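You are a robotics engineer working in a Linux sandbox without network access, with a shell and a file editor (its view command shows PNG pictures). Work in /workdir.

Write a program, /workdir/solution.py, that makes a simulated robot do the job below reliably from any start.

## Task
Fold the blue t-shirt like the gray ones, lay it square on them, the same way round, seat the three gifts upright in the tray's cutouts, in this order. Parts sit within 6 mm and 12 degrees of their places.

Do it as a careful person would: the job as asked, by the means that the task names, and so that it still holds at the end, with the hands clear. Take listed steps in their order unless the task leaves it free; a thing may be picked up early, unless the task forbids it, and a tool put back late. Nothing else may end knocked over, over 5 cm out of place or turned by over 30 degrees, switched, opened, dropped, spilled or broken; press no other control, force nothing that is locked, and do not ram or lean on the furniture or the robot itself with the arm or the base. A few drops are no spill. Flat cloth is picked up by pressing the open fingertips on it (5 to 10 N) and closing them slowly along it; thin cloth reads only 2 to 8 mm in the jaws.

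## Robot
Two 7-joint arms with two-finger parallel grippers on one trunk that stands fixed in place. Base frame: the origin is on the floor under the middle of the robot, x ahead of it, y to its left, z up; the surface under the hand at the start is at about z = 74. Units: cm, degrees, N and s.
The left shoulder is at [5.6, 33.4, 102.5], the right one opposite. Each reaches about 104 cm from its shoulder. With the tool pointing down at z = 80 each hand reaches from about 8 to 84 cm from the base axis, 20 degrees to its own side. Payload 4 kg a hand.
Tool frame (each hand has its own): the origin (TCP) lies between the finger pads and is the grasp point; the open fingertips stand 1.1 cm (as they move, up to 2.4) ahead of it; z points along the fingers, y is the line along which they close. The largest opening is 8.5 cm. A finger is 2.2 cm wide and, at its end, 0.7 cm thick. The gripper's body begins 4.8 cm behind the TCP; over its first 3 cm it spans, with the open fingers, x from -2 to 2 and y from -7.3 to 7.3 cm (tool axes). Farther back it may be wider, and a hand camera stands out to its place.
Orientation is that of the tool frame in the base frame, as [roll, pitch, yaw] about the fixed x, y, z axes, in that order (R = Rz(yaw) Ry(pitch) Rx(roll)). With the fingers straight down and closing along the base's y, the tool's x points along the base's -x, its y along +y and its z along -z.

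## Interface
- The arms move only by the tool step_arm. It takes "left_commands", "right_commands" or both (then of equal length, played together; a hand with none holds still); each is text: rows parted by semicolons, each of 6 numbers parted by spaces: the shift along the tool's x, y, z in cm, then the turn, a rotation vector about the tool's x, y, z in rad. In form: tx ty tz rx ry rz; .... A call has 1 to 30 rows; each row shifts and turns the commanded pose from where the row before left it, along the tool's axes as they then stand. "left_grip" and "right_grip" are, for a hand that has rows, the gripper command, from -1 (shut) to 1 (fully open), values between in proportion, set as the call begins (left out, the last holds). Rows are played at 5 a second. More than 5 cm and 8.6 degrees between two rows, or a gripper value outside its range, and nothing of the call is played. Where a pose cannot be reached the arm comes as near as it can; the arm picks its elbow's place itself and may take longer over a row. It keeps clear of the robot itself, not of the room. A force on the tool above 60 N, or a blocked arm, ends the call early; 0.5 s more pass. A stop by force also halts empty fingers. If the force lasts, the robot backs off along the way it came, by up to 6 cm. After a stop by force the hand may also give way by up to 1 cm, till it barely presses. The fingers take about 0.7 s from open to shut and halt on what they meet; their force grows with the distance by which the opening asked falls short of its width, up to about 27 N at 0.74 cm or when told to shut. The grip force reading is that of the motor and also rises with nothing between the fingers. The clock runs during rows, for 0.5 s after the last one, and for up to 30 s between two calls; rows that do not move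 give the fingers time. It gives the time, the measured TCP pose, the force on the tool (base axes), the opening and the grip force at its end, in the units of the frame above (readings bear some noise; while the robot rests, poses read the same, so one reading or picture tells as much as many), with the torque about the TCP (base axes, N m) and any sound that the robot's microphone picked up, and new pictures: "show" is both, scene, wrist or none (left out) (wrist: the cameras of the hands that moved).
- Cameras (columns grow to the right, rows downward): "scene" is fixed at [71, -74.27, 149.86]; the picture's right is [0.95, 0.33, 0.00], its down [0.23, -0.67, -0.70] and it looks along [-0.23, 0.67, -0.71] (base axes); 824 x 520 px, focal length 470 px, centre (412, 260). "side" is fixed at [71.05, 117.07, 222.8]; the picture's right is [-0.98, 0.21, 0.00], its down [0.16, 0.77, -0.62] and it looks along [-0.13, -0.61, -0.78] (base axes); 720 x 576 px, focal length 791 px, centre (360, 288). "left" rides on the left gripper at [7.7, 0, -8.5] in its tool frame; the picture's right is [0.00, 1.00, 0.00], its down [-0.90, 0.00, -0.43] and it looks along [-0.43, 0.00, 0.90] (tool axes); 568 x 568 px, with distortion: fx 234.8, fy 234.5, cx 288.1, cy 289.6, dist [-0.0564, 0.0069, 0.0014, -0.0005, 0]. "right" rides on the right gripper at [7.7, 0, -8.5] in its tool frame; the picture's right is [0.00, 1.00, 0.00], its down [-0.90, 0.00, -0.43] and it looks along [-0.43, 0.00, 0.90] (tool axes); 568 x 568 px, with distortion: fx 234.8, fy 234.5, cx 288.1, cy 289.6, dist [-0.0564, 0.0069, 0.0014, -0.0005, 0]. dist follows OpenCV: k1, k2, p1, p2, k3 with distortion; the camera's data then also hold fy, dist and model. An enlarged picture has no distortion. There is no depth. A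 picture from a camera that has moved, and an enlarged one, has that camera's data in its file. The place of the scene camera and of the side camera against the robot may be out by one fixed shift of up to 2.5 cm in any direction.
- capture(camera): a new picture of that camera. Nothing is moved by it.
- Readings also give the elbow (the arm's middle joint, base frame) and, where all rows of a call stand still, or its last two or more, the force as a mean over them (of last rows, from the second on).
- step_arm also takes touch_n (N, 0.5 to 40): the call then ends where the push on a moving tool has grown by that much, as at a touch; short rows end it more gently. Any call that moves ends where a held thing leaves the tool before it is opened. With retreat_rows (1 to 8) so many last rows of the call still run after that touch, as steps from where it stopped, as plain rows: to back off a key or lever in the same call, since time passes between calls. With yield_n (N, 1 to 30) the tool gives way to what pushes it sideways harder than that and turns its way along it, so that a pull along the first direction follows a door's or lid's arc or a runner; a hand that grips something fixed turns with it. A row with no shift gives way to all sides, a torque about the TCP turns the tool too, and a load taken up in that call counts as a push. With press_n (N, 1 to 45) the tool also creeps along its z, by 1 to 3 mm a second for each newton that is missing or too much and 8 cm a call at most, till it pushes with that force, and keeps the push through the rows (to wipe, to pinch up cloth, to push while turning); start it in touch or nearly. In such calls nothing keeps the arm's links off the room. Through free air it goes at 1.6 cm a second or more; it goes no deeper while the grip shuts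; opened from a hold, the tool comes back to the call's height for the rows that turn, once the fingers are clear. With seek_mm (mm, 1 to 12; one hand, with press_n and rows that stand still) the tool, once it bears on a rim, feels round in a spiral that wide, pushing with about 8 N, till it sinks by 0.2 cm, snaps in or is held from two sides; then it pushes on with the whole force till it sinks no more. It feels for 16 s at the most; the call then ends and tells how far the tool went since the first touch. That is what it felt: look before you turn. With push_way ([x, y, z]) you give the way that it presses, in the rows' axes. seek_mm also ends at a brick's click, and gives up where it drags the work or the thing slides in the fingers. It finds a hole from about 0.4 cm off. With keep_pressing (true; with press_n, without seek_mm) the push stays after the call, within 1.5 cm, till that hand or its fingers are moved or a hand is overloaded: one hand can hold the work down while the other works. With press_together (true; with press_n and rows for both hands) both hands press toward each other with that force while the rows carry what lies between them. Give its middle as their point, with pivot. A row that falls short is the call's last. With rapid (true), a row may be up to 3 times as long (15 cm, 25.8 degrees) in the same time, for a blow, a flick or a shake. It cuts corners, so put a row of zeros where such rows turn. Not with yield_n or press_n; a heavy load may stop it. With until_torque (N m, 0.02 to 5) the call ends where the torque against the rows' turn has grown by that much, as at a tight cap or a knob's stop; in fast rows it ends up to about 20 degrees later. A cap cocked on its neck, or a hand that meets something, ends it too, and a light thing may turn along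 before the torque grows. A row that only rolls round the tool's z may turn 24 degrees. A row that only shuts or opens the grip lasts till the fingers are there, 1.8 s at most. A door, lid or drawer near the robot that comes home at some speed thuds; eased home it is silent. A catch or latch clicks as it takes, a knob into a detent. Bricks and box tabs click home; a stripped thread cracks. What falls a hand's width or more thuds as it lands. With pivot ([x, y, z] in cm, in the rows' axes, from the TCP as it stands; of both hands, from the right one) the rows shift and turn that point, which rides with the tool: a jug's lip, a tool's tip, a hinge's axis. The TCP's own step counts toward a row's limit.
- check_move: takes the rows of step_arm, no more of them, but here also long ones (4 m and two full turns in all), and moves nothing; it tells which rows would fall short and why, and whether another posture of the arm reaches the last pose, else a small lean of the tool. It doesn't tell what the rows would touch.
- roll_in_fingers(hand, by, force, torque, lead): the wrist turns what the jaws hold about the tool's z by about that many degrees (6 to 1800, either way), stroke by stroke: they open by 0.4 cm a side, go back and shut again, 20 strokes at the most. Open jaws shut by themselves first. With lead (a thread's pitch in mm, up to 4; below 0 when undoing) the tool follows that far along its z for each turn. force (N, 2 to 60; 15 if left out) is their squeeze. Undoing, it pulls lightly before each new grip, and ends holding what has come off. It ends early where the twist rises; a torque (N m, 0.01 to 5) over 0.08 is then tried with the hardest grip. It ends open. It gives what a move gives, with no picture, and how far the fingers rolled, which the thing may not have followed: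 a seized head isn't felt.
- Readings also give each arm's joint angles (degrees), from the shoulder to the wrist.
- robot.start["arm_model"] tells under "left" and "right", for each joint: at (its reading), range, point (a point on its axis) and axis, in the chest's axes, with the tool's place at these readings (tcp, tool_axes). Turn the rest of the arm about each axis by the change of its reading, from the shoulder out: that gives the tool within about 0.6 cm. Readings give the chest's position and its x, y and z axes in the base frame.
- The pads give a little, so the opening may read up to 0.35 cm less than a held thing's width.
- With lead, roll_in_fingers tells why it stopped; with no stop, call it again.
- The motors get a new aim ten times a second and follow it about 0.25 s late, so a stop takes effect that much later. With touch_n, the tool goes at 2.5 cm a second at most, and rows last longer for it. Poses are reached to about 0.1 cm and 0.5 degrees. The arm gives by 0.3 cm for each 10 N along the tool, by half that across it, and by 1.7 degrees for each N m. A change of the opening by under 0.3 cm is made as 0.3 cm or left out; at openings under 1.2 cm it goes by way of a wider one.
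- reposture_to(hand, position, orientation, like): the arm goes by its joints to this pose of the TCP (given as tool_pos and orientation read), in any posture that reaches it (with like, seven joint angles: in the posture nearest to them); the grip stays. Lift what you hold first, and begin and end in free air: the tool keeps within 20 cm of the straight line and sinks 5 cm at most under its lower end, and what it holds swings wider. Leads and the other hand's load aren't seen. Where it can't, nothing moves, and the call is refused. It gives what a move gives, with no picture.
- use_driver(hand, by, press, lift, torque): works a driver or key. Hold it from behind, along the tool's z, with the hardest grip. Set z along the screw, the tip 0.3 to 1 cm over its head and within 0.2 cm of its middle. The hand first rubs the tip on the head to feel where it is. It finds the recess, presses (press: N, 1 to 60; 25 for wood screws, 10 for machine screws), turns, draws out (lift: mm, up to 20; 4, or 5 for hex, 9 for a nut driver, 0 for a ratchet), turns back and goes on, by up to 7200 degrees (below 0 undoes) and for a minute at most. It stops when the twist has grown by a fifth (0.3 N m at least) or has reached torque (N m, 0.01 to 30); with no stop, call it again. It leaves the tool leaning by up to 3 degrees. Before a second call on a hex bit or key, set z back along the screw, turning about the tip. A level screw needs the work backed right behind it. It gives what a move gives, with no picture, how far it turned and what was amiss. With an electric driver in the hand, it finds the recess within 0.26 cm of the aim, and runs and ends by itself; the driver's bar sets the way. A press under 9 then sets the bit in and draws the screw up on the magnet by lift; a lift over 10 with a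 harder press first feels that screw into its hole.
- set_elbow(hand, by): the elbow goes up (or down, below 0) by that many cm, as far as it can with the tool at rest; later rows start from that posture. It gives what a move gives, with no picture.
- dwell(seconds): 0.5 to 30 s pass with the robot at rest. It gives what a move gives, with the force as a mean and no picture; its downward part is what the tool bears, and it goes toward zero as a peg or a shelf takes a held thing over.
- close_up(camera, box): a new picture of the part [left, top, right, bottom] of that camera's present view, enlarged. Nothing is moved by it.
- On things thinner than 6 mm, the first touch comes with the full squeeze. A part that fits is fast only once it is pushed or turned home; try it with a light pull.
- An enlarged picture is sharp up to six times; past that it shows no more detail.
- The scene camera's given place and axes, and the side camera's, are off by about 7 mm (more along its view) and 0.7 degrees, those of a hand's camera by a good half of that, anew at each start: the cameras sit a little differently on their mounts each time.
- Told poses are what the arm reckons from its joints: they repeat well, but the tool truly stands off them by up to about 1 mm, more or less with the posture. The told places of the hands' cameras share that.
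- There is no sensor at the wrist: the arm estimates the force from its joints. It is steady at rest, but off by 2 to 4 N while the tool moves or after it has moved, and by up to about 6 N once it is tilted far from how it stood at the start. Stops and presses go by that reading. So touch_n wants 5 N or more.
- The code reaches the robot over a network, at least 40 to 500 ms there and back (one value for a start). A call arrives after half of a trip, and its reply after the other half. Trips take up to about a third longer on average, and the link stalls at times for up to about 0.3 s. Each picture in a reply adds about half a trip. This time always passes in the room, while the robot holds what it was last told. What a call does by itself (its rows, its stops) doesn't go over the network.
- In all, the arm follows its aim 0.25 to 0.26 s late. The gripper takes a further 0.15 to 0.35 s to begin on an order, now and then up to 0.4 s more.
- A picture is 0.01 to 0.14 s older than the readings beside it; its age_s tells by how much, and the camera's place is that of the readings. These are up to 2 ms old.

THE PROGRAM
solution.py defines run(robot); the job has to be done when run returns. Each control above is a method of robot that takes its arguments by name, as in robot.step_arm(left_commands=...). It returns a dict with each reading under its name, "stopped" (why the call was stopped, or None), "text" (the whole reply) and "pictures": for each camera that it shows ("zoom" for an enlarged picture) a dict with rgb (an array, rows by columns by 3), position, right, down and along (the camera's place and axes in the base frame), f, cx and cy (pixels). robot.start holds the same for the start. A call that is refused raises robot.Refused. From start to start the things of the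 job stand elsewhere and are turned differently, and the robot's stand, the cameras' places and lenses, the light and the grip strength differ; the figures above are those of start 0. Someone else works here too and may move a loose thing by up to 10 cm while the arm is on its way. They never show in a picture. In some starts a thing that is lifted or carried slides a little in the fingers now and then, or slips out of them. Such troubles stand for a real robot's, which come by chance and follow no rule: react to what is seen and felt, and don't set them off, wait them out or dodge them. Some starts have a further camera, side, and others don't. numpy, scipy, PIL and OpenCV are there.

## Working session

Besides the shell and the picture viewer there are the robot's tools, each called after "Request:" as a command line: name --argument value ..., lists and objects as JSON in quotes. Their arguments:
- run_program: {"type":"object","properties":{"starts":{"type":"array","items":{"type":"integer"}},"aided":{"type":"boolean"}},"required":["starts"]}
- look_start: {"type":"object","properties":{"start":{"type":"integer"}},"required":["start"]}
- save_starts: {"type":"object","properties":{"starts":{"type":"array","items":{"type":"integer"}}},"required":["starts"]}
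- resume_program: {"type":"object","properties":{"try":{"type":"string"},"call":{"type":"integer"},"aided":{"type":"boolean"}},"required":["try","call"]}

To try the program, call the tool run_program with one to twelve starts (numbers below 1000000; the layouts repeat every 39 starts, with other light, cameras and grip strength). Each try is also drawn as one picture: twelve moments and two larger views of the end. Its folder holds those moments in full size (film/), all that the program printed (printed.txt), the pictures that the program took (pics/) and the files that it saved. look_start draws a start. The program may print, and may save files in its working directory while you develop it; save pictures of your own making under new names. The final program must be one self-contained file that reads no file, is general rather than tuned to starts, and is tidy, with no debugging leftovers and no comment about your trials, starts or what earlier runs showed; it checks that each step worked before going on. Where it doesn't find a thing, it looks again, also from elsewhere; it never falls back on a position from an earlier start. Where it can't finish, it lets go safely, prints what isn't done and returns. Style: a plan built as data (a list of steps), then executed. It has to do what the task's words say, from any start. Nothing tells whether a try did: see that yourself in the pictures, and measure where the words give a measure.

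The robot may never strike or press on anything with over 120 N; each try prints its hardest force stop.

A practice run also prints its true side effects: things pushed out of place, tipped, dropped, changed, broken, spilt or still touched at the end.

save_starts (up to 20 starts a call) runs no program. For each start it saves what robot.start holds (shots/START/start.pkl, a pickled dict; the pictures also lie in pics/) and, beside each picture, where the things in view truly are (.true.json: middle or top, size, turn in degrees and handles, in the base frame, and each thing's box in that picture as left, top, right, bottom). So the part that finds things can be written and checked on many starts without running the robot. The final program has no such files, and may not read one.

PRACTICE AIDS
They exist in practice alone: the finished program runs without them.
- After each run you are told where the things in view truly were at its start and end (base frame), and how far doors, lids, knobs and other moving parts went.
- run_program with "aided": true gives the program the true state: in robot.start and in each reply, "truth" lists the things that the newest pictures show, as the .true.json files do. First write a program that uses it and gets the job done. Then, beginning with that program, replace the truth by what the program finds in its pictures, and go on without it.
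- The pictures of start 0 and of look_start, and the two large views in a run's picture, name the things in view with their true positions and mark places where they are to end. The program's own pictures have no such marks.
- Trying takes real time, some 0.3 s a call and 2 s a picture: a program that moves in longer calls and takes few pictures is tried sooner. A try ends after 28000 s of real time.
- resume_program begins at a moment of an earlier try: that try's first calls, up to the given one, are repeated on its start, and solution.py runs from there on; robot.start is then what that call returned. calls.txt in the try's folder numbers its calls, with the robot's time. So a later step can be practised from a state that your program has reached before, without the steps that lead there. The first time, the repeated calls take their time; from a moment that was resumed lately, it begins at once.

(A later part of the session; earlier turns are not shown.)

```bash
cd /workdir; cat src/b_view.py src/c_table.py src/d_shirt.py
```

```text
# ---------------------------------------------------------------- pictures

class View:
    """A picture with its camera's model, and its colours told relative to the table's wood."""

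    def __init__(self, picture, wood, mount=np.zeros(6)):
        self.rgb = picture["rgb"]
        self.focal = np.array([picture["f"], picture.get("fy", picture["f"])])
        self.centre = np.array([picture["cx"], picture["cy"]])
        self.lens = np.zeros(5) if picture.get("dist") is None else np.asarray(picture["dist"], float)
        self.told = (np.asarray(picture["position"], float),
                     np.array([picture["right"], picture["down"], picture["along"]], float).T)
        self.remount(mount)
        light = cv2.GaussianBlur(self.rgb.astype(np.float32), (0, 0), 0.8) + 1
        red, green, blue = np.moveaxis(np.log(light / np.float32(wood)), -1, 0)
        self.blue, self.green, self.bright = blue - red, green - (red + blue) / 2, green

    def remount(self, mount):
        """Applies the camera's error on its mount: a shift (cm) and a turn (degrees) in its own axes."""
        position, axes = self.told
        self.position = position + axes @ mount[:3]
        self.axes = axes @ Rotation.from_rotvec(np.radians(mount[3:])).as_matrix()

    def _bend(self, x, y):
        k1, k2, p1, p2, k3 = self.lens
        r2 = x * x + y * y
        gain = 1 + r2 * (k1 + r2 * (k2 + r2 * k3))
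        return np.stack([x * gain + 2 * p1 * x * y + p2 * (r2 + 2 * x * x),
                         y * gain + 2 * p2 * x * y + p1 * (r2 + 2 * y * y)], -1)

    def project(self, points):
        seen = (np.asarray(points, float) - self.position) @ self.axes
        depth = np.maximum(seen[..., 2], 1e-3)
        x, y = np.clip(seen[..., 0] / depth, -2, 2), np.clip(seen[..., 1] / depth, -2, 2)
        return self.centre + self.focal * self._bend(x, y)

    def rays(self, pixels):
        bent = (np.asarray(pixels, float) - self.centre) / self.focal
        straight = bent.copy()
        for _ in range(10):
            straight += bent - self._bend(straight[..., 0], straight[..., 1])
        return np.concatenate([straight, np.ones_like(straight[..., :1])], -1) @ self.axes.T

    def on_plane(self, pixels, z):
        rays = self.rays(pixels)
        return self.position[:2] + rays[..., :2] * ((z - self.position[2]) / rays[..., 2:])

    def clear(self, pixels):
        """Which pixels lie in the picture and above the fingers."""
        inside = (pixels >= 0).all(-1) & (pixels <= np.array(self.rgb.shape[1::-1]) - 1).all(-1)
        return inside & ((pixels[..., 1] - self.centre[1]) / self.focal[1] < FINGER_SLOPE)

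    def sample(self, layer, points):
        pixels = self.project(points)
        return ndimage.map_coordinates(layer, [pixels[..., 1], pixels[..., 0]], order=1, mode="nearest")


class Chart:
    """The views' colours drawn onto a level plane; each cell comes from the camera most nearly above it."""

    def __init__(self, views, z, low, high, cells_per_cm):
        self.low, self.scale = np.asarray(low, float), cells_per_cm
        shape = np.round((np.asarray(high) - self.low) * cells_per_cm).astype(int)
        self.xy = self.low + np.stack(np.indices(shape), -1) / cells_per_cm
        points = np.concatenate([self.xy, np.full((*shape, 1), z)], -1)
        layers, nearest = np.zeros((3, *shape), np.float32), np.full(shape, np.inf)
        for view in views:
            pixels = view.project(points)
            off = np.linalg.norm(self.xy - view.position[:2], axis=-1)
            better = view.clear(pixels) & (off < nearest)
            nearest[better] = off[better]
            for layer, source in zip(layers, (view.blue, view.green, view.bright)):
                layer[better] = cv2.remap(source, pixels.astype(np.float32), None, cv2.INTER_LINEAR)[better]
        self.blue, self.green, self.bright = layers
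        self.seen = np.isfinite(nearest)

    def disc(self, diameter):
        size = int(diameter * self.scale) | 1
        return cv2.getStructuringElement(cv2.MORPH_ELLIPSE, (size, size))

    def opened(self, mask, diameter):
        return cv2.morphologyEx(mask.astype(np.uint8), cv2.MORPH_OPEN, self.disc(diameter)) > 0

    def closed(self, mask, diameter):
        return cv2.morphologyEx(mask.astype(np.uint8), cv2.MORPH_CLOSE, self.disc(diameter)) > 0

    def area(self, mask):
        return mask.sum() / self.scale ** 2

    def patches(self, mask, least):
        """The mask's connected patches of at least that area, largest first."""
        count, labels, stats, _ = cv2.connectedComponentsWithStats((mask & self.seen).astype(np.uint8), connectivity=4)
        order = sorted(range(1, count), key=lambda k: -stats[k, cv2.CC_STAT_AREA])
        return [labels == k for k in order if stats[k, cv2.CC_STAT_AREA] >= least * self.scale ** 2]

    def sample(self, layer, xy):
        cells = (np.asarray(xy, float) - self.low) * self.scale
        return ndimage.map_coordinates(layer.astype(np.float32), np.moveaxis(cells, -1, 0), order=1, mode="nearest")

    def filled(self, polygon):
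        mask = np.zeros(self.seen.shape, np.uint8)
        cv2.fillPoly(mask, [np.round((polygon - self.low) * self.scale)[:, ::-1].astype(np.int32)], 1)
        return mask > 0

    def outline(self, mask, spacing=0.25):
        """The patch's outer edge, anticlockwise, in even steps."""
        contours, _ = cv2.findContours(mask.astype(np.uint8), cv2.RETR_EXTERNAL, cv2.CHAIN_APPROX_NONE)
        ring = self.low + max(contours, key=len)[:, 0, ::-1] / self.scale
        ring = ndimage.gaussian_filter1d(ring, 1.2, axis=0, mode="wrap")
        if cv2.contourArea(ring.astype(np.float32), oriented=True) < 0:
            ring = ring[::-1]
        return along_ring(ring, spacing)


def along_ring(ring, spacing):
    ring = np.vstack([ring, ring[:1]])
    run = np.concatenate([[0], np.cumsum(np.linalg.norm(np.diff(ring, axis=0), axis=1))])
    marks = np.arange(0, run[-1], spacing)
    return np.stack([np.interp(marks, run, ring[:, k]) for k in range(ring.shape[1])], -1)


def rectangle(length, width):
    return np.array([[1, 1], [-1, 1], [-1, -1], [1, -1]]) * np.array([length, width]) / 2


def tight_box(points):
    """The smallest rectangle round the points: its frame (heading along the longer side), length and width."""
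    middle, (a, b), angle = cv2.minAreaRect(np.asarray(points, np.float32))
    return Frame(np.array(middle), angle if a >= b else angle + 90), max(a, b), min(a, b)


def wood_colour(picture):
    """The colour that this camera gives to the table top."""
    view = View(picture, np.ones(3))
    x, y = np.meshgrid(np.arange(34.0, 70.0), np.arange(-25.0, 25.0) + view.position[1])
    points = np.stack([x, y, np.full(x.shape, TABLE)], -1).reshape(-1, 3)
    pixels = view.project(points)
    pixels = np.round(pixels[view.clear(pixels)]).astype(int)
    colours = view.rgb[pixels[:, 1], pixels[:, 0]] + 1.0
    warmth = colours[:, 0] - colours[:, 2]
    return np.median(colours[warmth > np.percentile(warmth, 50)], axis=0)


class Eyes:
    """Takes pictures with the hand cameras."""

    def __init__(self, arms):
        self.arms = arms
        self.wood = {}
        self.mount = {hand: np.zeros(6) for hand in HANDS}

    def view(self, hand, picture=None):
        picture = picture or self.arms.picture(hand)
        if hand not in self.wood:
            self.wood[hand] = wood_colour(picture)
        return View(picture, self.wood[hand], self.mount[hand])

    def zoom(self, hand, points):
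        """An enlarged picture of the part of the hand's view that holds these points."""
        told, tool = self.arms.robot.start["pictures"][hand], self.arms.pose(hand)
        seen = ((np.asarray(points, float) - tool.p) @ tool.R - CAMERA_PLACE) @ CAMERA_AXES
        pixels = np.array([told["cx"], told["cy"]]) + told["f"] * seen[:, :2] / np.maximum(seen[:, 2:], 1.0)
        size = np.array(told["rgb"].shape[1::-1])
        low, high = np.clip(pixels.min(0), 0, size - 100), np.clip(pixels.max(0), 100, size)
        return self.view(hand, self.arms.close_up(hand, [*low, *np.maximum(high, low + 60)]))

    def zoom_on(self, hand, xy, radius):
        return self.zoom(hand, [at(np.add(xy, corner), TABLE + 1) for corner in rectangle(2 * radius, 2 * radius)])
# ---------------------------------------------------------------- seeing the table

SURVEYED = (14, -90), (98, 80)
NEUTRAL = 0.33              # gray, cream and blue things are bluer than this; wood and card are not
TRAY_SIZE = (35.0, 24.0)    # in the tray's frame, u points to the end with the cutouts
INSERT_MIDDLE, INSERT_SIZE, INSERT_TOP = (12.2, 0.0), (10.1, 23.2), TABLE + 1.55
PILE_MIDDLE, PILE_SIZE, PILE_TOP = (-5.2, 0.0), (22.9, 18.9), TABLE + 4.6
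CUTOUT_MIDDLES = {"tin": (12.3, 7.35), "purse": (12.3, -0.38), "brush": (12.3, -7.42)}


def in_box(uv, middle, size):
    return (np.abs(uv - middle) <= np.divide(size, 2)).all(-1)


def find_tray(views):
    """The tray's frame: where a light insert with three dark cutouts lies next to a light pile."""
    chart = Chart(views, INSERT_TOP, *SURVEYED, 2)
    light = np.where(chart.seen, np.where((chart.blue > NEUTRAL) & (chart.bright > -1.3), 1.0, -1.0), 0)
    cells = (np.stack(np.indices((97, 97)), -1) - 48) / chart.scale
    best = (0.0, None)
    for angle in range(-180, 180, 3):
        uv = Frame(np.zeros(2), angle).to_local(cells)
        holes = np.any([in_box(uv, middle, (4.4, 2.8)) for middle in CUTOUT_MIDDLES.values()], 0)
        rims = in_box(uv, INSERT_MIDDLE, INSERT_SIZE) & ~np.any(
            [in_box(uv, middle, (7.4, 5.4)) for middle in CUTOUT_MIDDLES.values()], 0)
        around = in_box(uv, (12.0, 0.0), (16.0, 29.0)) & ~in_box(uv, (0, 0), TRAY_SIZE)
        parts = (in_box(uv, PILE_MIDDLE, (14.0, 12.0)), 1), (rims, 1), (holes, -1), (around, -1)
        pattern = sum(sign * part / part.sum() for part, sign in parts) / len(parts)
        score = cv2.filter2D(light.astype(np.float32), -1, pattern.astype(np.float32), borderType=cv2.BORDER_CONSTANT)
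        cell = np.unravel_index(score.argmax(), score.shape)
        best = max(best, (score[cell], Frame(chart.xy[cell], angle)), key=lambda entry: entry[0])
    if best[0] < 0.7:
        raise Trouble("the tray is not in view")
    return best[1]


def find_pile(view, tray):
    """The frame of the gray pile, heading to its collar."""
    chart = Chart([view], PILE_TOP - 0.5, tray.origin - 25, tray.origin + 25, 4)
    uv = tray.to_local(chart.xy)
    gray = in_box(uv, PILE_MIDDLE, np.add(PILE_SIZE, (1.5, 4))) & (chart.blue > NEUTRAL + 0.1) & (chart.blue < SHIRT_BLUE)
    patches = chart.patches(chart.opened(chart.closed(gray, 1.0), 3.0), 250)
    if not patches:
        raise Trouble("the gray pile is not in view")
    uv = tray.to_local(chart.outline(patches[0]))
    back, (right, left) = np.percentile(uv[:, 0], 8), np.percentile(uv[:, 1], [10, 90])
    return Frame(tray.to_base([back + PILE_SIZE[0] / 2 - 0.6, (left + right) / 2]), tray.angle)


class Room:
    """How far each place on the table is from everything but the shirt."""

    def __init__(self, views, tray):
        self.chart = chart = Chart(views, TABLE + 1, *SURVEYED, 2)
        wood = (chart.blue < 0.58) & (np.abs(chart.green) < 0.28) & (chart.bright > -1.0)
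        shirt = cv2.dilate(chart.opened(chart.blue > SHIRT_BLUE, 3).astype(np.uint8), chart.disc(5)) > 0
        self.trayed = in_box(tray.to_local(chart.xy), (0, 0), TRAY_SIZE)
        free = ~chart.opened(~((wood | shirt) & chart.seen), 2.0) & ~self.trayed
        rows = free[:, np.abs(chart.xy[0, :, 1] - 8) < 22].mean(1) > 0.6
        self.near_edge = chart.xy[rows.argmax(), 0, 0]
        free[chart.xy[..., 0] < self.near_edge + 1.5] = True
        self.gap = (ndimage.distance_transform_edt(free) - ndimage.distance_transform_edt(~free)) / chart.scale

    def clearance(self, xy):
        return self.chart.sample(self.gap, xy)

    def place_for(self, outline):
        """The frame, near the robot and heading away from it, in which this outline has the most room."""
        def merit(frame):
            room = np.minimum(self.clearance(frame.to_base(outline)), 4.0)
            return (room.min() + 3 * room.mean() - 0.03 * abs(frame.origin[1]) - 0.1 * frame.origin[0]
                    - 0.05 * abs(frame.angle))
        nearest = max(self.near_edge + 1.0, 28.0)
        return max((Frame(np.array([x, y]), angle) for x in (nearest, nearest + 2) for y in np.arange(-10.0, 26.0)
                    for angle in (-10, -5, 0, 5, 10)), key=merit)
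# ---------------------------------------------------------------- seeing the shirt

SHIRT_LENGTH, SHIRT_WIDTH = 43.0, 31.2
UNFOLDED = 30.0             # as a limit to the side, this folds nothing in
SHIRT_BLUE = 1.05           # only the shirt is bluer than this
SHIRT_HALF = np.array([(1.0, 0), (0, 4.7), (4, 12.9), (6, 16.9), (11, 23.2), (17.8, 19.4), (18.3, 15.6), (43, 15.6)])


def shirt_outline(length=SHIRT_LENGTH, right=UNFOLDED, left=UNFOLDED, spacing=0.1):
    """The flat shirt's outline, u running from the collar to the hem, with what lies beyond the limits folded in."""
    ring = along_ring(np.vstack([SHIRT_HALF, SHIRT_HALF[:0:-1] * [1, -1]]), spacing)
    return np.clip(ring, [0, -right], [length, left])


@dataclass
class Corner:
    xy: np.ndarray
    inward: np.ndarray
    sharpness: float        # how far the outline turns here
    index: int

    def inside(self, depth):
        return self.xy + depth * self.inward


class Shirt:
    """The blue shirt as it lies, seen from above."""

    def __init__(self, views, z=TABLE + 0.4):
        self.chart = chart = Chart(views, z, *SURVEYED, 4)
        core = chart.opened(chart.blue > SHIRT_BLUE, 0.7)
        near = cv2.dilate(core.astype(np.uint8), chart.disc(1.2)) > 0
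        patches = chart.patches(chart.closed(near & (chart.blue > 0.7), 0.7), 60)
        if not patches:
            raise Trouble("the blue shirt is not in view")
        self.mask = ndimage.binary_fill_holes(patches[0])
        self.area = chart.area(self.mask)
        self.middle = chart.xy[self.mask].mean(0)
        self.whole = not (ndimage.binary_dilation(self.mask, iterations=2) & ~chart.seen).any()
        self.ring = chart.outline(self.mask)
        self.corners = self._corners()
        greener = chart.green > np.median(chart.green[self.mask]) + 0.1
        self.print_area = chart.area(chart.opened(greener & ndimage.binary_erosion(self.mask, iterations=3), 0.7))

    def _corners(self, reach=9):
        behind = self.ring - np.roll(self.ring, reach, axis=0)
        ahead = np.roll(self.ring, -reach, axis=0) - self.ring
        turning = np.degrees(np.arctan2(behind[:, 0] * ahead[:, 1] - behind[:, 1] * ahead[:, 0],
                                        (behind * ahead).sum(1)))
        turning = ndimage.gaussian_filter1d(turning, 1.0, mode="wrap")
        peaks = (turning == ndimage.maximum_filter1d(turning, 2 * reach + 1, mode="wrap")) & (turning > 35)
        return [Corner(self.ring[k], unit(unit(ahead[k]) - unit(behind[k])), turning[k], k)
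                for k in np.flatnonzero(peaks)]

    def edge(self, start, end):
        """The outline from one corner on to another."""
        return np.roll(self.ring, -start.index, axis=0)[:(end.index - start.index) % len(self.ring) + 1]

    def hems(self):
        """Pairs of corners with a straight edge of the hem's length between them and the flanks beside, best first."""
        found = []
        for a, b in permutations(self.corners, 2):
            length = dist(a.xy, b.xy)
            frame = Frame((a.xy + b.xy) / 2, bearing(b.xy - a.xy) + 90)
            bow = np.abs(frame.to_local(self.edge(a, b))[:, 0]).max()
            flanks = frame.to_local(self.ring[[a.index - 36, (b.index + 36) % len(self.ring)]])[:, 0].min()
            if abs(length - SHIRT_WIDTH) < 4.5 and bow < 2.5 and flanks > 6.3:
                found.append((bow + 0.4 * abs(length - SHIRT_WIDTH) - 0.5 * flanks, a, b, frame))
        return [entry[1:] for entry in sorted(found, key=lambda entry: entry[0])]

    def fit(self, start, length, right=UNFOLDED, left=UNFOLDED, upto=np.inf):
        """The frame near `start` in which the shirt's shape matches best, and how far off the worst twentieth is."""
        tree = cKDTree(shirt_outline(length, right, left))
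        u, v = start.to_local(self.ring).T
        sleeves = (u < 21) & (((v > 11) & (left == UNFOLDED)) | ((v < -11) & (right == UNFOLDED)))
        ring = self.ring[~sleeves & (u < upto)]

        def framed(x):
            return Frame(start.origin + x[:2], start.angle + x[2])

        def misses(x):
            return tree.query(framed(x).to_local(ring))[0]

        best = optimize.minimize(lambda x: np.log1p((misses(x) / 0.7) ** 2).mean(), np.zeros(3), method="Nelder-Mead",
                                 options={"initial_simplex": np.vstack([np.zeros(3), np.diag([1.5, 1.5, 4.0])]),
                                          "xatol": 0.03, "fatol": 1e-3}).x
        return framed(best), float(np.percentile(misses(best), 95))

    def flat(self, allowed):
        """The frame at the collar and the length if the shirt lies spread out, else None."""
        for _, _, hem in self.hems():
            length = hem.to_local(self.ring)[:, 0].max()
            frame, _ = self.fit(Frame(hem.to_base([length, 0]), wrap(hem.angle + 180)), length)
            frame, miss = self.fit(frame, length)
            u, v = frame.to_local(self.ring).T
            shoulders = min(v[u < 16].max(), -v[u < 16].min())
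            if length > SHIRT_LENGTH - 4 and miss < allowed and shoulders > SHIRT_WIDTH / 2 - 0.5:
                return frame, length
        return None
```

```bash
cd /workdir; cat src/e_cloth.py src/f_job.py
```

```text
# ---------------------------------------------------------------- handling cloth

PINCH_AHEAD = 2.4           # pinched cloth sits this far ahead of the TCP
HELD_WIDTH = 0.06           # shut jaws read less than this when they are empty


@dataclass
class Spot:
    """A place to pinch: the jaws should close along the direction `across`, the more strictly the higher `care`."""
    xy: np.ndarray
    across: float
    care: float = 0.1
    scoop: float = 0.0      # the fingers lean this far towards `across`, so that the outer one reaches the table


def pinch_offers(hand, spot, z, turn):
    """Poses with the fingertips at height z beside the spot, from which the hand can still turn by `turn`."""
    heading, offers = outward(hand, spot.xy), []
    for swing in range(-180, 180, 15):
        yaw = heading + wrap(spot.across + 90 + swing - heading)
        if abs(yaw - heading) <= MOST_YAW:
            strain = max(abs(yaw - heading), abs(yaw + turn - heading))
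            scoop = spot.scoop * (way(spot.across) @ way(yaw + 90)) * way(yaw + 90)
            for lean in (-20, -10, 0, 6, 12, 18, 24, 30, 36, 42):
                cost = spot.care * abs(wrap(swing, 180)) + 0.6 * abs(lean) + 0.03 * strain + max(strain - 110, 0) / 3
                tips = at(spot.xy, z + 1.1 * math.sin(math.radians(abs(lean))))
                offers.append((cost, Pose(tips, yaw, lean * way(yaw) + scoop, PINCH_AHEAD)))
    return offers


class Cloth:
    """Pinches cloth, carries it by its pinched points and lets it go."""

    def __init__(self, arms):
        self.arms = arms

    def tip(self, hand):
        return self.arms.aim[hand].point(PINCH_AHEAD)

    def plan_pinch(self, choices, z=TABLE + 0.1, turn=0.0):
        """The best poses for one of the choices, each of which gives some hands a spot."""
        plans = []
        for spots in choices:
            offers = {hand: pinch_offers(hand, spots[hand], z, turn) if hand in spots else [(0.0, self.arms.aim[hand])]
                      for hand in HANDS}
            try:
                poses, cost = cheapest(offers)
            except Trouble:
                continue
            plans.append((cost, {hand: poses[hand] for hand in spots}))
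        if not plans:
            raise Trouble("the cloth is out of reach")
        return min(plans, key=lambda plan: plan[0])[1]

    def pinch(self, poses, opening=3.0, hover=5.0, thickness=0.0, inward=None):
        """Pinches with each hand; one that gets less than that thickness tries again farther towards `inward`."""
        arms = self.arms
        routes = arms.routes({hand: [(pose.raised(hover).p, pose.yaw)] for hand, pose in poses.items()})
        arms.go({hand: routes[hand][:-1] + [pose.raised(hover), pose.raised(2.0)] for hand, pose in poses.items()},
                {hand: opening for hand in poses})
        self._press_and_shut(poses)
        thin = [hand for hand in poses if arms.width(hand) < thickness]
        if thin:
            again = {hand: poses[hand].shifted(at(0.7 * way(inward), -0.2)) for hand in thin}
            arms.grip({hand: opening + 1.0 for hand in thin})
            arms.go({hand: [arms.aim[hand].raised(2.5), again[hand].raised(2.5)] for hand in thin})
            self._press_and_shut(again)
        self.check(poses)

    def _press_and_shut(self, poses):
        arms = self.arms
        if arms.move(poses, step=0.5, touch_n=15):
            for hand in poses:
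                if arms.force(hand)[2] < 8:
                    arms.move({hand: poses[hand]}, step=0.5, touch_n=8)
        arms.grip({hand: 0.0 for hand in poses})
        weak = [hand for hand in poses if arms.reading[hand + "_gripper_force"] < 14]
        if weak:
            arms.move({hand: arms.aim[hand].raised(0.6) for hand in weak}, {hand: 0.0 for hand in weak}, step=0.2)

    def check(self, hands):
        for hand in hands:
            if self.arms.width(hand) < HELD_WIDTH:
                raise Trouble(f"the {hand} hand holds no cloth")

    def carry(self, paths, step=4.0, keep_lean=False):
        """Moves the pinched points along paths[hand], a list of (point, yaw)."""
        self.arms.go(self.arms.routes(paths, PINCH_AHEAD, keep_lean), step=step)
        self.check(paths)

    def release(self, hands, opening=3.5):
        self.arms.grip({hand: opening for hand in hands})
        self.arms.move({hand: self.arms.aim[hand].raised(5.0) for hand in hands}, step=2.5)

    def fold(self, goals, height):
        """Takes each pinched point in an arc to goals[hand], and lets go."""
        paths = {}
        for hand, goal in goals.items():
            start = at(self.tip(hand)[:2], TABLE + 0.6)
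            rise = height * dist(start[:2], goal[:2]) / 2
            paths[hand] = [(start + (goal - start) * (1 - way(angle)[0]) / 2 + [0, 0, rise * way(angle)[1]],
                            self.arms.aim[hand].yaw) for angle in np.linspace(0, 180, 8)[1:]]
        self.carry(paths, step=3.0, keep_lean=True)
        self.release(goals)


class Line:
    """The line between both hands' pinches; its heading has the left hand on the left."""

    def __init__(self, cloth):
        self.cloth = cloth
        self._measure()

    def _measure(self):
        left, right = (self.cloth.tip(hand) for hand in HANDS)
        self.middle, self.half = (left + right) / 2, dist(left[:2], right[:2]) / 2
        self.heading = wrap(bearing(left - right) - 90)
        self.yaws = {hand: self.cloth.arms.aim[hand].yaw - self.heading for hand in HANDS}

    def _paths(self, legs):
        paths = {hand: [] for hand in HANDS}
        for middle, heading, half in legs:
            pieces = max(1, math.ceil(abs(heading - self.heading) / 25))
            for share in np.arange(1, pieces + 1) / pieces:
                place, angle, reach = (a + share * (b - a) for a, b in
                                       ((self.middle, middle), (self.heading, heading), (self.half, half)))
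                for hand in HANDS:
                    paths[hand].append((place + at(SIDE[hand] * reach * way(angle + 90), 0), self.yaws[hand] + angle))
            self.middle, self.heading, self.half = middle, heading, half
        return paths

    def carry(self, points, heading=None, half=None, step=4.0):
        """Takes the middle along the points; a new heading or length is taken up in the last leg."""
        last = (points[-1], self.heading if heading is None else heading, self.half if half is None else half)
        self.cloth.carry(self._paths([(point, self.heading, self.half) for point in points[:-1]] + [last]), step)

    def stretch(self, most):
        """Parts the hands till the cloth is taut, and eases it a little."""
        arms = self.cloth.arms
        arms.move(arms.routes(self._paths([(self.middle, self.heading, most / 2)]), PINCH_AHEAD, keep_lean=True),
                  step=0.5, touch_n=6)
        self._measure()
        self.cloth.check(HANDS)
        self.half -= 0.7
# ---------------------------------------------------------------- the job's state

LOOK_HEIGHT = 116.0


def other(hand):
    return HANDS[1 - HANDS.index(hand)]


class Job:
    """The robot's parts and what is known of the table."""

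    def __init__(self, robot):
        self.arms = Arms(robot)
        self.eyes = Eyes(self.arms)
        self.cloth = Cloth(self.arms)
        self.tray = self.room = self.work = self.shirt = self.shirt_frame = None
        self.shirt_xy, self.shirt_length = None, SHIRT_LENGTH

    def put_hands(self, places, **options):
        """Takes the empty hands to places high above the table, and unwinds the arms there if need be."""
        arms = self.arms
        routes = arms.routes({hand: [(np.array(place, float), 0.0)] for hand, place in places.items()})
        stopped = arms.move(routes, **options)
        for hand in places:
            if stopped or arms.twisted(hand):
                arms.reposture(hand, routes[hand][-1])

    def hover(self, xy, z=LOOK_HEIGHT, hand=None):
        """Brings a camera above the place and the other hand out of the way; returns the camera's hand."""
        hand = hand or ("left" if xy[1] > 0 else "right")
        aside = SIDE[other(hand)] * max(SIDE[other(hand)] * xy[1] + 38, 20)
        self.put_hands({hand: [min(xy[0] - 6, 58), xy[1], z], other(hand): [42, aside, 108]})
        return hand

    def overviews(self):
        """Both cameras' views of the whole table."""
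        self.put_hands({hand: [48, 30 * SIDE[hand], LOOK_HEIGHT] for hand in HANDS})
        return [self.eyes.view(hand) for hand in HANDS]

    def look_at_shirt(self, z=TABLE + 0.4, hand=None):
        """The shirt from straight above; where it is not wholly in view, it is looked for on the whole table."""
        for attempt in range(3):
            try:
                shirt = Shirt([self.eyes.zoom_on(self.hover(self.shirt_xy, hand=hand), self.shirt_xy, 30)], z)
                centred = dist(shirt.middle, self.shirt_xy) < 12
                self.shirt_xy = shirt.middle
                if (shirt.whole and centred) or attempt == 2:
                    self.shirt = shirt
                    return shirt
            except Trouble:
                self.shirt_xy = Shirt(self.overviews(), z).middle
        raise Trouble("the blue shirt is not in view")


def survey(job):
    """Finds the tray, the shirt and a free place to fold it."""
    for hand in sorted(HANDS, key=lambda hand: -abs(job.arms.aim[hand].p[1])):
        job.arms.reposture(hand, Pose([48, 30 * SIDE[hand], LOOK_HEIGHT]))
    views = job.overviews()
    job.tray = find_tray(views)
    job.room = Room(views, job.tray)
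    job.work = job.room.place_for(shirt_outline(spacing=1.0))
    job.shirt_xy = Shirt(views).middle
```

```bash
cd /workdir; cat src/g_fold.py; cat hooks.py exp.py dev.py looks.py brief.py
```

```text
# ---------------------------------------------------------------- spreading the shirt

HANG_HEIGHT = TABLE + 46.0


def corner_spot(corner):
    return Spot(corner.inside(1.8), bearing(corner.inward) + 90)


def either_way(first, second):
    return [{"left": first, "right": second}, {"left": second, "right": first}]


def hang_up(job, poses, longest, hover):
    """Pinches two points and holds the shirt up by them, taut, above the near end of the work place."""
    job.cloth.pinch(poses, hover=hover)
    line = Line(job.cloth)
    above = np.minimum((line.middle[:2] + job.shirt.middle) / 2, [56, 90])
    line.carry([line.middle + [0, 0, 6], at(above, HANG_HEIGHT - 8)], step=4.5)
    line.carry([at((above + job.work.to_base([8, 0])) / 2, HANG_HEIGHT + 3), at(job.work.to_base([8, 0]), HANG_HEIGHT)],
               heading=job.work.angle, step=4.5)
    line.stretch(longest)
    return line


def hang_by_hem(job, hem, left_corner=None):
    first, second, frame = hem
    spots = [Spot(corner.xy + 1.6 * unit(frame.origin - corner.xy) + 0.9 * way(frame.angle), frame.angle, care=0.5)
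             for corner in (first, second)]
    choices = either_way(*spots)
    if left_corner is not None:
        choices = [min(choices, key=lambda choice: dist(choice["left"].xy, left_corner))]
    else:
        choices = [choice for choice in choices if choice["left"].xy[1] > choice["right"].xy[1] - 10]
    turn = job.work.angle - wrap(bearing(choices[0]["left"].xy - choices[0]["right"].xy) - 90)
    return hang_up(job, job.cloth.plan_pinch(choices, turn=turn if len(choices) == 1 else 0.0), SHIRT_WIDTH + 2, 7.0)


def lay_flat(job, line):
    """Draws the hanging shirt out over the work place, collar first."""
    end = SHIRT_LENGTH - 2.0
    line.carry([at(job.work.to_base([u, 0]), TABLE + z)
                for u, z in ((-4, 45), (-4, 42), (14.5, 21), (end - 5.5, 5), (end, 1.3))], step=3.5)
    job.cloth.release(HANDS)


def lay_sideways(job, line):
    """Puts the hem down across the work place, so that the hands can swap corners; returns the right hand's corner."""
    towards = -1.0 if job.work.origin[1] > 0 else 1.0
    line.carry([at(job.work.to_base([20, -11 * towards]), HANG_HEIGHT - 1)], heading=job.work.angle + 90 * towards)
    line.carry([at(job.work.to_base([20, v * towards]), TABLE + z) for v, z in ((-6, 30), (0, 12), (9, 4), (13, 1.5))])
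    corner = job.cloth.tip("right")[:2]
    job.cloth.release(HANDS)
    return corner


def shake_out(job, corners):
    """Hangs the shirt up by two corners and lays it down again; returns where these have come to lie."""
    choices = [choice for choice in either_way(*map(corner_spot, corners))
               if choice["left"].xy[1] > choice["right"].xy[1] - 6]
    poses = job.cloth.plan_pinch(choices)
    if max(np.linalg.norm(pose.lean) for pose in poses.values()) > 37:
        raise Trouble("the corners are out of reach")
    line = hang_up(job, poses, 52.0, 14.0)
    line.carry([at(job.work.to_base([u, 0]), TABLE + z) for u, z in ((0, 42), (10, 26), (30, 10))])
    line.carry([at(job.work.to_base([41, 0]), TABLE + 2.5)], half=min(line.half, 15.0))
    places = [job.cloth.tip(hand)[:2] for hand in HANDS]
    job.cloth.release(HANDS)
    return places


def fetch(job, corner):
    """Lifts the shirt clear by one corner and draws it out across the work place."""
    hand = "left" if corner.xy[1] > job.work.origin[1] else "right"
    poses = job.cloth.plan_pinch([{hand: corner_spot(corner)}])
    job.put_hands({other(hand): [40, 48 * SIDE[other(hand)], 108]})
    job.cloth.pinch(poses, hover=14.0)
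    above = np.minimum(job.shirt.middle, [52, 90])
    points = [job.cloth.tip(hand) + [0, 0, 8], at(above, TABLE + 45), at(above, TABLE + 60)]
    points += [at(job.work.to_base([u, v * SIDE[hand]]), TABLE + z)
               for u, v, z in ((8, 8, 60), (1, -12, 55), (3, -11, 46), (24, 0, 22), (45, 11, 2))]
    job.cloth.carry({hand: [(point, poses[hand].yaw) for point in points]}, step=4.5)
    job.cloth.release([hand])


def sharp_corners(shirt):
    ranked = sorted(shirt.corners, key=lambda corner: -corner.sharpness)
    if len(ranked) < 2:
        raise Trouble("the shirt shows no corners")
    return [corner for corner in ranked if corner.sharpness > min(63, ranked[1].sharpness - 1)]


def pick_corners(shirt, laid):
    """The two sharp corners farthest apart; or, after a pair was tried, the corner that hung lowest and its opposite."""
    corners = sharp_corners(shirt)
    if laid is None:
        return max(combinations(corners, 2), key=lambda pair: dist(pair[0].xy, pair[1].xy))
    across = way(bearing(laid[0] - laid[1]) + 90)
    new = max(shirt.corners, key=lambda corner: abs((corner.xy - laid[0]) @ across) + 0.1 * corner.sharpness)
    far = max(laid, key=lambda place: dist(place, new.xy))
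    return new, min(shirt.corners, key=lambda corner: dist(corner.xy, far) - 0.03 * corner.sharpness)


def spread_shirt(job):
    """Brings the shirt flat and face down into the work place, collar towards the robot."""
    laid = left_corner = None
    hem_tries = 0
    for _ in range(18):
        shirt = job.look_at_shirt()
        flat, hems = shirt.flat(1.4 + 0.3 * hem_tries), shirt.hems()
        in_line = hems and abs(wrap(hems[0][2].angle + 180 - job.work.angle)) < 20
        face_up = shirt.print_area > 5
        if flat and in_line and not face_up and dist(flat[0].origin, job.work.origin) < 7:
            job.shirt_frame, job.shirt_length = flat
            return
        try:
            if in_line and face_up and shirt.area > 1150:
                left_corner, hem_tries = lay_sideways(job, hang_by_hem(job, hems[0])), 0
            elif hems and hem_tries < 3:
                hem_tries += 1
                lay_flat(job, hang_by_hem(job, hems[0], left_corner))
                laid = left_corner = None
            elif job.room.clearance(shirt.middle[None])[0] > 0 and shirt.middle[1] > job.tray.origin[1]:
                hem_tries, left_corner = 0, None
                laid = shake_out(job, pick_corners(shirt, laid))
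            else:
                hem_tries, left_corner, laid = 0, None, None
                fetch(job, min(sharp_corners(shirt), key=lambda corner: dist(corner.xy, job.work.origin)))
            job.shirt_xy = job.work.to_base([21, 0])
        except Trouble as trouble:
            print(f"spreading the shirt: {trouble}")
            put_shirt_down(job)
            laid = left_corner = None
    raise Trouble("the shirt does not lie flat")


def put_shirt_down(job):
    """Lowers whatever cloth the hands still hold onto the work place and lets go."""
    arms = job.arms
    holding = [hand for hand in HANDS if HELD_WIDTH < arms.width(hand) < 1.5]
    high = any(job.cloth.tip(hand)[2] > TABLE + 12 for hand in holding)
    if high and len(holding) == 1:
        hand = holding[0]
        job.put_hands({other(hand): [40, 48 * SIDE[other(hand)], 108]})
        points = [at(job.work.to_base([u, v * SIDE[hand]]), TABLE + z)
                  for u, v, z in ((10, 6, 58), (1, -12, 55), (3, -11, 46), (24, 0, 22), (45, 11, 2))]
        arms.move(arms.routes({hand: [(point, arms.aim[hand].yaw) for point in points]}, PINCH_AHEAD))
    elif high:
        arms.move(arms.routes({hand: [(at(job.work.to_base([u, 10 * SIDE[hand]]), TABLE + z), 0.0)
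                                      for u, z in ((5, 45), (38, 3))] for hand in HANDS}, PINCH_AHEAD))
    job.cloth.release(HANDS)


# ---------------------------------------------------------------- folding the shirt

HALF_FOLDED = 8.1           # the flaps stay shut where they meet, and the bundle spreads a little on the pile
FOLD_TAKES = 0.8            # a fold comes to lie this much farther in than midway between pinch and release


def refit(job, what, allowed, *shape):
    """Looks at the shirt and checks it against the shape that it should have by now."""
    shirt = job.look_at_shirt(TABLE + 0.8)
    job.shirt_frame, miss = shirt.fit(job.shirt_frame, *shape)
    if miss > allowed:
        raise Trouble(f"{what} is off by {miss:.1f} cm")


def sleeve_spot(job, side):
    """The outermost point of the sleeve that leaves the fingers room, in the shirt's frame."""
    chart, frame = job.shirt.chart, job.shirt_frame
    xy = chart.xy[ndimage.binary_erosion(job.shirt.mask, chart.disc(2.6))]
    u, v = frame.to_local(xy).T
    merit = side * v - 0.25 * np.abs(u - 12.5) - 3 * np.maximum(3.4 - job.room.clearance(xy), 0)
    return xy[np.argmax(np.where((u > 7) & (u < 20), merit, -np.inf))]


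def hem_spot(job, side):
    """A point just inside the hem's corner."""
    uv = job.shirt_frame.to_local(job.shirt.ring) * [1, side]
    corner = uv[np.argmax(uv.sum(1))]
    return job.shirt_frame.to_base((corner - [1.6, 0.7]) * [1, side])


def fold_side(job, hand):
    """Folds the sleeve and the side that lie towards this hand in over the back."""
    side, frame, cloth = SIDE[hand], job.shirt_frame, job.cloth
    sleeve, hem = Spot(sleeve_spot(job, side), frame.angle + 90, 0.8), Spot(hem_spot(job, side), frame.angle + 90, 0.2)
    sleeve_goal, hem_goal = (
        at(frame.to_base(frame.to_local(spot.xy) * [1, -1] + [0, 2 * side * (HALF_FOLDED + FOLD_TAKES)]), TABLE + z)
        for spot, z in ((sleeve, 2.4 if hand == "left" else 1.6), (hem, 1.6)))
    if VARIANT.get("single"):
        job.hover(job.shirt_xy, hand=hand)
        cloth.pinch(cloth.plan_pinch([{hand: sleeve}]))
        cloth.fold({hand: sleeve_goal}, 0.62)
        job.look_at_shirt(TABLE + 0.8, hand)
        cloth.pinch(cloth.plan_pinch([{hand: Spot(hem_spot(job, side), frame.angle + 90, 0.2)}]))
        cloth.fold({hand: hem_goal}, 0.62)
    else:
        poses = cloth.plan_pinch(either_way(sleeve, hem))
        cloth.pinch(poses)
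        at_sleeve = min(HANDS, key=lambda each: dist(poses[each].p[:2], sleeve.xy))
        cloth.fold({at_sleeve: sleeve_goal, other(at_sleeve): hem_goal}, 0.62)
    refit(job, f"the {hand} fold", 3.6, job.shirt_length, HALF_FOLDED, HALF_FOLDED if hand == "left" else UNFOLDED)


def end_spots(job, inset, **style):
    """A spot for each hand near the corners of the folded shirt's far end."""
    frame = job.shirt_frame
    u, v = frame.to_local(job.shirt.ring).T
    edges = dict(zip(("right", "left"), np.percentile(v[u > u.max() - 6], [6, 94])))
    spots = {}
    for hand in HANDS:
        across = edges[hand] - SIDE[hand] * 2.1
        end = u[np.abs(v - across) < 0.7].max()
        spots[hand] = Spot(frame.to_base([end - inset, across]), frame.angle + 180, care=0.35, **style)
    return spots


def fold_hem_up(job):
    """Folds the lower part up over the back, to the length of the gray shirts."""
    frame = job.shirt_frame = job.shirt.fit(job.shirt_frame, job.shirt_length, HALF_FOLDED, HALF_FOLDED, upto=26)[0]
    cloth, length = job.cloth, PILE_SIZE[0]
    cloth.pinch(cloth.plan_pinch([end_spots(job, 1.4)]), 4.0, thickness=0.2, inward=frame.angle + 180)
    held = {hand: frame.to_local(cloth.tip(hand)[:2]) for hand in HANDS}
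    astray = np.mean([v for _, v in held.values()])
    cloth.fold({hand: at(frame.to_base([2 * (length + 0.3) - u, v - astray]), TABLE + 2.8)
                for hand, (u, v) in held.items()}, VARIANT.get("cross_arc", 0.72))
    refit(job, "the cross fold", 3.2, length, HALF_FOLDED + 0.5, HALF_FOLDED + 0.5)


def locate_pile(job):
    hand = job.hover(job.tray.origin, 110)
    view = job.eyes.view(hand)
    job.tray = find_tray([view])
    job.pile = find_pile(job.eyes.zoom_on(hand, job.tray.origin, 22), job.tray)


def stack_shirt(job):
    """Takes the folded shirt by its fold, so that it turns face up, and lays it on the pile, collar first."""
    frame, pile, cloth = job.shirt_frame, job.pile, job.cloth
    turn = wrap(pile.angle - frame.angle)
    cloth.pinch(cloth.plan_pinch([end_spots(job, 1.5, scoop=6)], TABLE + 0.3, turn), 5.0,
                thickness=0.5, inward=frame.angle + 180)
    held = {hand: frame.to_local(cloth.tip(hand)[:2]) + [0, 0.2 * SIDE[hand]] for hand in HANDS}
    yaws = {hand: job.arms.aim[hand].yaw for hand in HANDS}
    clear = PILE_TOP + 4.0
    cloth.carry({hand: [(at(frame.to_base([u * along, v]), z + u * up), yaws[hand])
                        for along, up, z in ((0.9, 0.3, TABLE + 1), (0.55, 0.8, TABLE + 2), (0.4, 1, clear))]
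                 for hand, (u, v) in held.items()}, step=3.5)
    collar, drag = PILE_SIZE[0] / 2 + VARIANT.get("end", 1.3), VARIANT.get("drag", 2.0)
    Line(cloth).carry([at(pile.to_base([collar + drag, 0]), clear + np.mean([u for u, _ in held.values()]))],
                      frame.angle + turn, step=3.5)
    job.peek()
    cloth.carry({hand: [(at(pile.to_base([collar + drag * up - u * along, v]), PILE_TOP + 1.6 + u * up), yaws[hand] + turn)
                        for along, up in ((0, 1), (0.35, 0.72), (0.7, 0.36), (0.9, 0.12), (1, 0))]
                 for hand, (u, v) in held.items()}, step=2.5)
    cloth.release(HANDS, 5.0)
    job.shirt_xy = pile.origin
"""dev hooks: logs and pictures around the solution's functions"""
import numpy as np,geo,cv2
from dev import log
from drawing import draw_shirt
N=[0]; TAG=['heap']
def install(S):
    def watch(name):
        f=getattr(S,name)
        def g(*a,**k):
            log('>>',name,*[x for x in a if isinstance(x,str)]); TAG[0]=name; return f(*a,**k)
        setattr(S,name,g)
    for n in 'lay_flat lay_sideways shake_out fetch put_shirt_down fold_side fold_hem_up stack_shirt'.split(): watch(n)
    init=S.Shirt.__init__
    def shirt_init(self,views,z=74.4):
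        init(self,views,z)
        if len(views)==1:
            N[0]+=1; geo.save(f'look{N[0]:02d}_{TAG[0]}.png',draw_shirt(self,views[0],28,8,z=z))
            log('LOOK',N[0],TAG[0],f'area {self.area:.0f} print {self.print_area:.0f} whole {self.whole} hems {len(self.hems())}',self.middle.round(1))
    S.Shirt.__init__=shirt_init
    fit=S.Shirt.fit
    def shirt_fit(self,start,*shape):
        f,m=fit(self,start,*shape); uv=f.to_local(self.ring)
        log('FIT',f.origin.round(1),round(f.angle,1),'miss',round(m,2),'u',uv[:,0].min().round(1),uv[:,0].max().round(1),'v',' '.join(f'{uv[np.abs(uv[:,0]-u)<.5,1].min():.1f}/{uv[np.abs(uv[:,0]-u)<.5,1].max():.1f}' for u in (5,12,19,28,36) if uv[:,0].min()+1<u<uv[:,0].max()-1)); return f,m
    S.Shirt.fit=shirt_fit
    def peek(job,mid=None,r=22):
        p=job.arms.robot.start['pictures']['scene']; v=S.View(p,np.ones(3))
        mid=S.at(job.tray.origin,86) if mid is None else mid
        c=v.project(np.array(mid,float)); h=r*p['f']/np.linalg.norm(mid-v.position)
        box=[max(c[0]-h,0),max(c[1]-h,0),min(c[0]+h,p['rgb'].shape[1]),min(c[1]+h,p['rgb'].shape[0])]
        try: im=job.arms.close_up('scene',box)['rgb']
        except Exception as e: log('peek failed',e); return
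        N[0]+=1; geo.save(f'look{N[0]:02d}_peek.png',cv2.resize(im,(448,448),interpolation=cv2.INTER_AREA))
    S.Job.peek=peek
import dev,time,os,numpy as np,geo,traceback
from dev import log
S=dev.load(); S.print=log; S.VARIANT={}
globals().update({k:v for k,v in S.__dict__.items() if not k.startswith('__')})
import hooks; hooks.install(S)
D=dict(single=1)
VARS={0:{},3:D,23:D,8:D,5:{},2:{}}
def run(robot):
    s=int(os.getcwd().split('start')[1]); S.VARIANT.update(VARS.get(s%39,{}))
    log('variant',S.VARIANT,'wall',time.time()%10000)
    job=S.Job(robot)
    try:
        S.survey(job); log('work',job.work,'tray',job.tray)
        S.spread_shirt(job); S.fold_side(job,'right'); S.fold_side(job,'left'); S.fold_hem_up(job)
        S.locate_pile(job); log('pile',job.pile); S.stack_shirt(job)
        sh=job.look_at_shirt(80.0); f,m=sh.fit(Frame(job.pile.to_base([11.45,0]),job.pile.angle+180),22.9,9.25,9.25)
        uv=job.pile.to_local(sh.ring); log('ON PILE u',uv[:,0].min(),uv[:,0].max(),'v',uv[:,1].min(),uv[:,1].max())
    except Exception: log('EXC',traceback.format_exc())
    job.peek()
    log('wall',time.time()%10000)
"""dev harness: wraps the robot to log calls; loads src/*.py into one namespace"""
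import glob,time,os,json,pickle,traceback
import numpy as np
def source(): return '\n\n'.join(open(f).read() for f in sorted(glob.glob('/workdir/src/*.py')))
def load():
    import types,sys
    m=types.ModuleType('sol'); sys.modules['sol']=m
    for f in sorted(glob.glob('/workdir/src/*.py')): exec(compile(open(f).read(),f,'exec'),m.__dict__)
    return m
def log(*a):
    with open('log.txt','a') as f: print(*a,file=f)
class Spy:
    def __init__(s,r):
        s._r=r; s.start=r.start; s.Refused=r.Refused; s.n=0; s.t=r.start.get('time_s',0); s.truth={}; s.w0=time.time()
        s._truth(r.start)
    def _truth(s,r):
        for t in r.get('truth',[]) or []: s.truth[t['name'] if not(t['name'].startswith('folded') and t['centre'][2]<77) else 'low']=t
    def __getattr__(s,name):
        f=getattr(s._r,name)
        def g(**k):
            t=time.time(); s.n+=1
            try: r=f(**k)
            except Exception as e:
                log(f'#{s.n} {name} REFUSED {e}'); raise
            s._truth(r)
            o=f'#{s.n} {name} {time.time()-t:.0f}s'
            if 'time_s' in r:
                o+=f" sim {r['time_s']-s.t:.1f} T={r['time_s']}"; s.t=r['time_s']
                for h in('left','right'):
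                    if h+'_commands' in k or k.get('hand')==h:
                        o+=f"\n    {h[0]} {r[h+'_tool_pos']} {r[h+'_orientation']} F{r[h+'_force']} w{r[h+'_gripper_width']}/{r[h+'_gripper_force']} J{[round(x) for x in r[h+'_joint angles']]}"
                extra=[l for l in r['text'].split('\n') if not l.startswith(('left_','right_','time_s','chest','left joints allow','right joints allow'))]
                if extra: o+='\n    ! '+' | '.join(extra)[:400]
            else: o+=' '+str(k)[:80]
            if r.get('pictures'): o+=' pic '+sorted(glob.glob('pics/*.png'))[-1][5:]
            log(o); return r
        return g
import sys,glob,cv2
from mont import mont
def sheet(runs,out,cols=8,w=240,first=0):
    ims=[];lab=[]
    for r in runs:
        fs=sorted(glob.glob(f'{r}/look*.png'))[first:]
        for f in fs: ims.append(cv2.imread(f)); lab.append(r.split('start')[1]+' '+f.split('look')[1][:-4][:14])
    cv2.imwrite(out,mont(ims,cols,w,lab))
if __name__=='__main__': sheet([f'runs/{sys.argv[2]}_start{s}' for s in sys.argv[3:]],f'v/{sys.argv[1]}.png')
import sys,re
def brief(path,a=0,b=999):
    txt=open(path).read()
    for m in re.finditer(r'^#(\d+) (\w+) (.*?)(?=^#\d+ |\Z)',txt,re.S|re.M):
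        n=int(m[1])
        if not a<=n<=b: continue
        body=m[3]; head=body.split('\n')[0]
        o=f'#{n} '+(m[2][:5] if m[2]!='step_arm' else '')+' '+re.sub(r' T=.*?( |$)',' ',head)[:40 if 'pic' in head else 16]
        for h in re.finditer(r'^    ([lr]) \[(.*?)\] \[(.*?)\] F\[(.*?)\] w(\S+) J',body,re.M):
            p=[round(float(x),1) for x in h[2].split(',')]; f=[round(float(x)) for x in h[4].split(',')]
            o+=f' {h[1]}{p}F{f}w{h[5]}'.replace(', ',',')
        for l in body.split('\n')[1:]:
            if l.startswith('    !'): o+=' '+l.strip()[:150]
            elif l and not l.startswith('  '): o+='\n   '+l[:110]
        print(o)
if __name__=='__main__': brief(sys.argv[1]+'/log.txt',*map(int,sys.argv[2:]))
```

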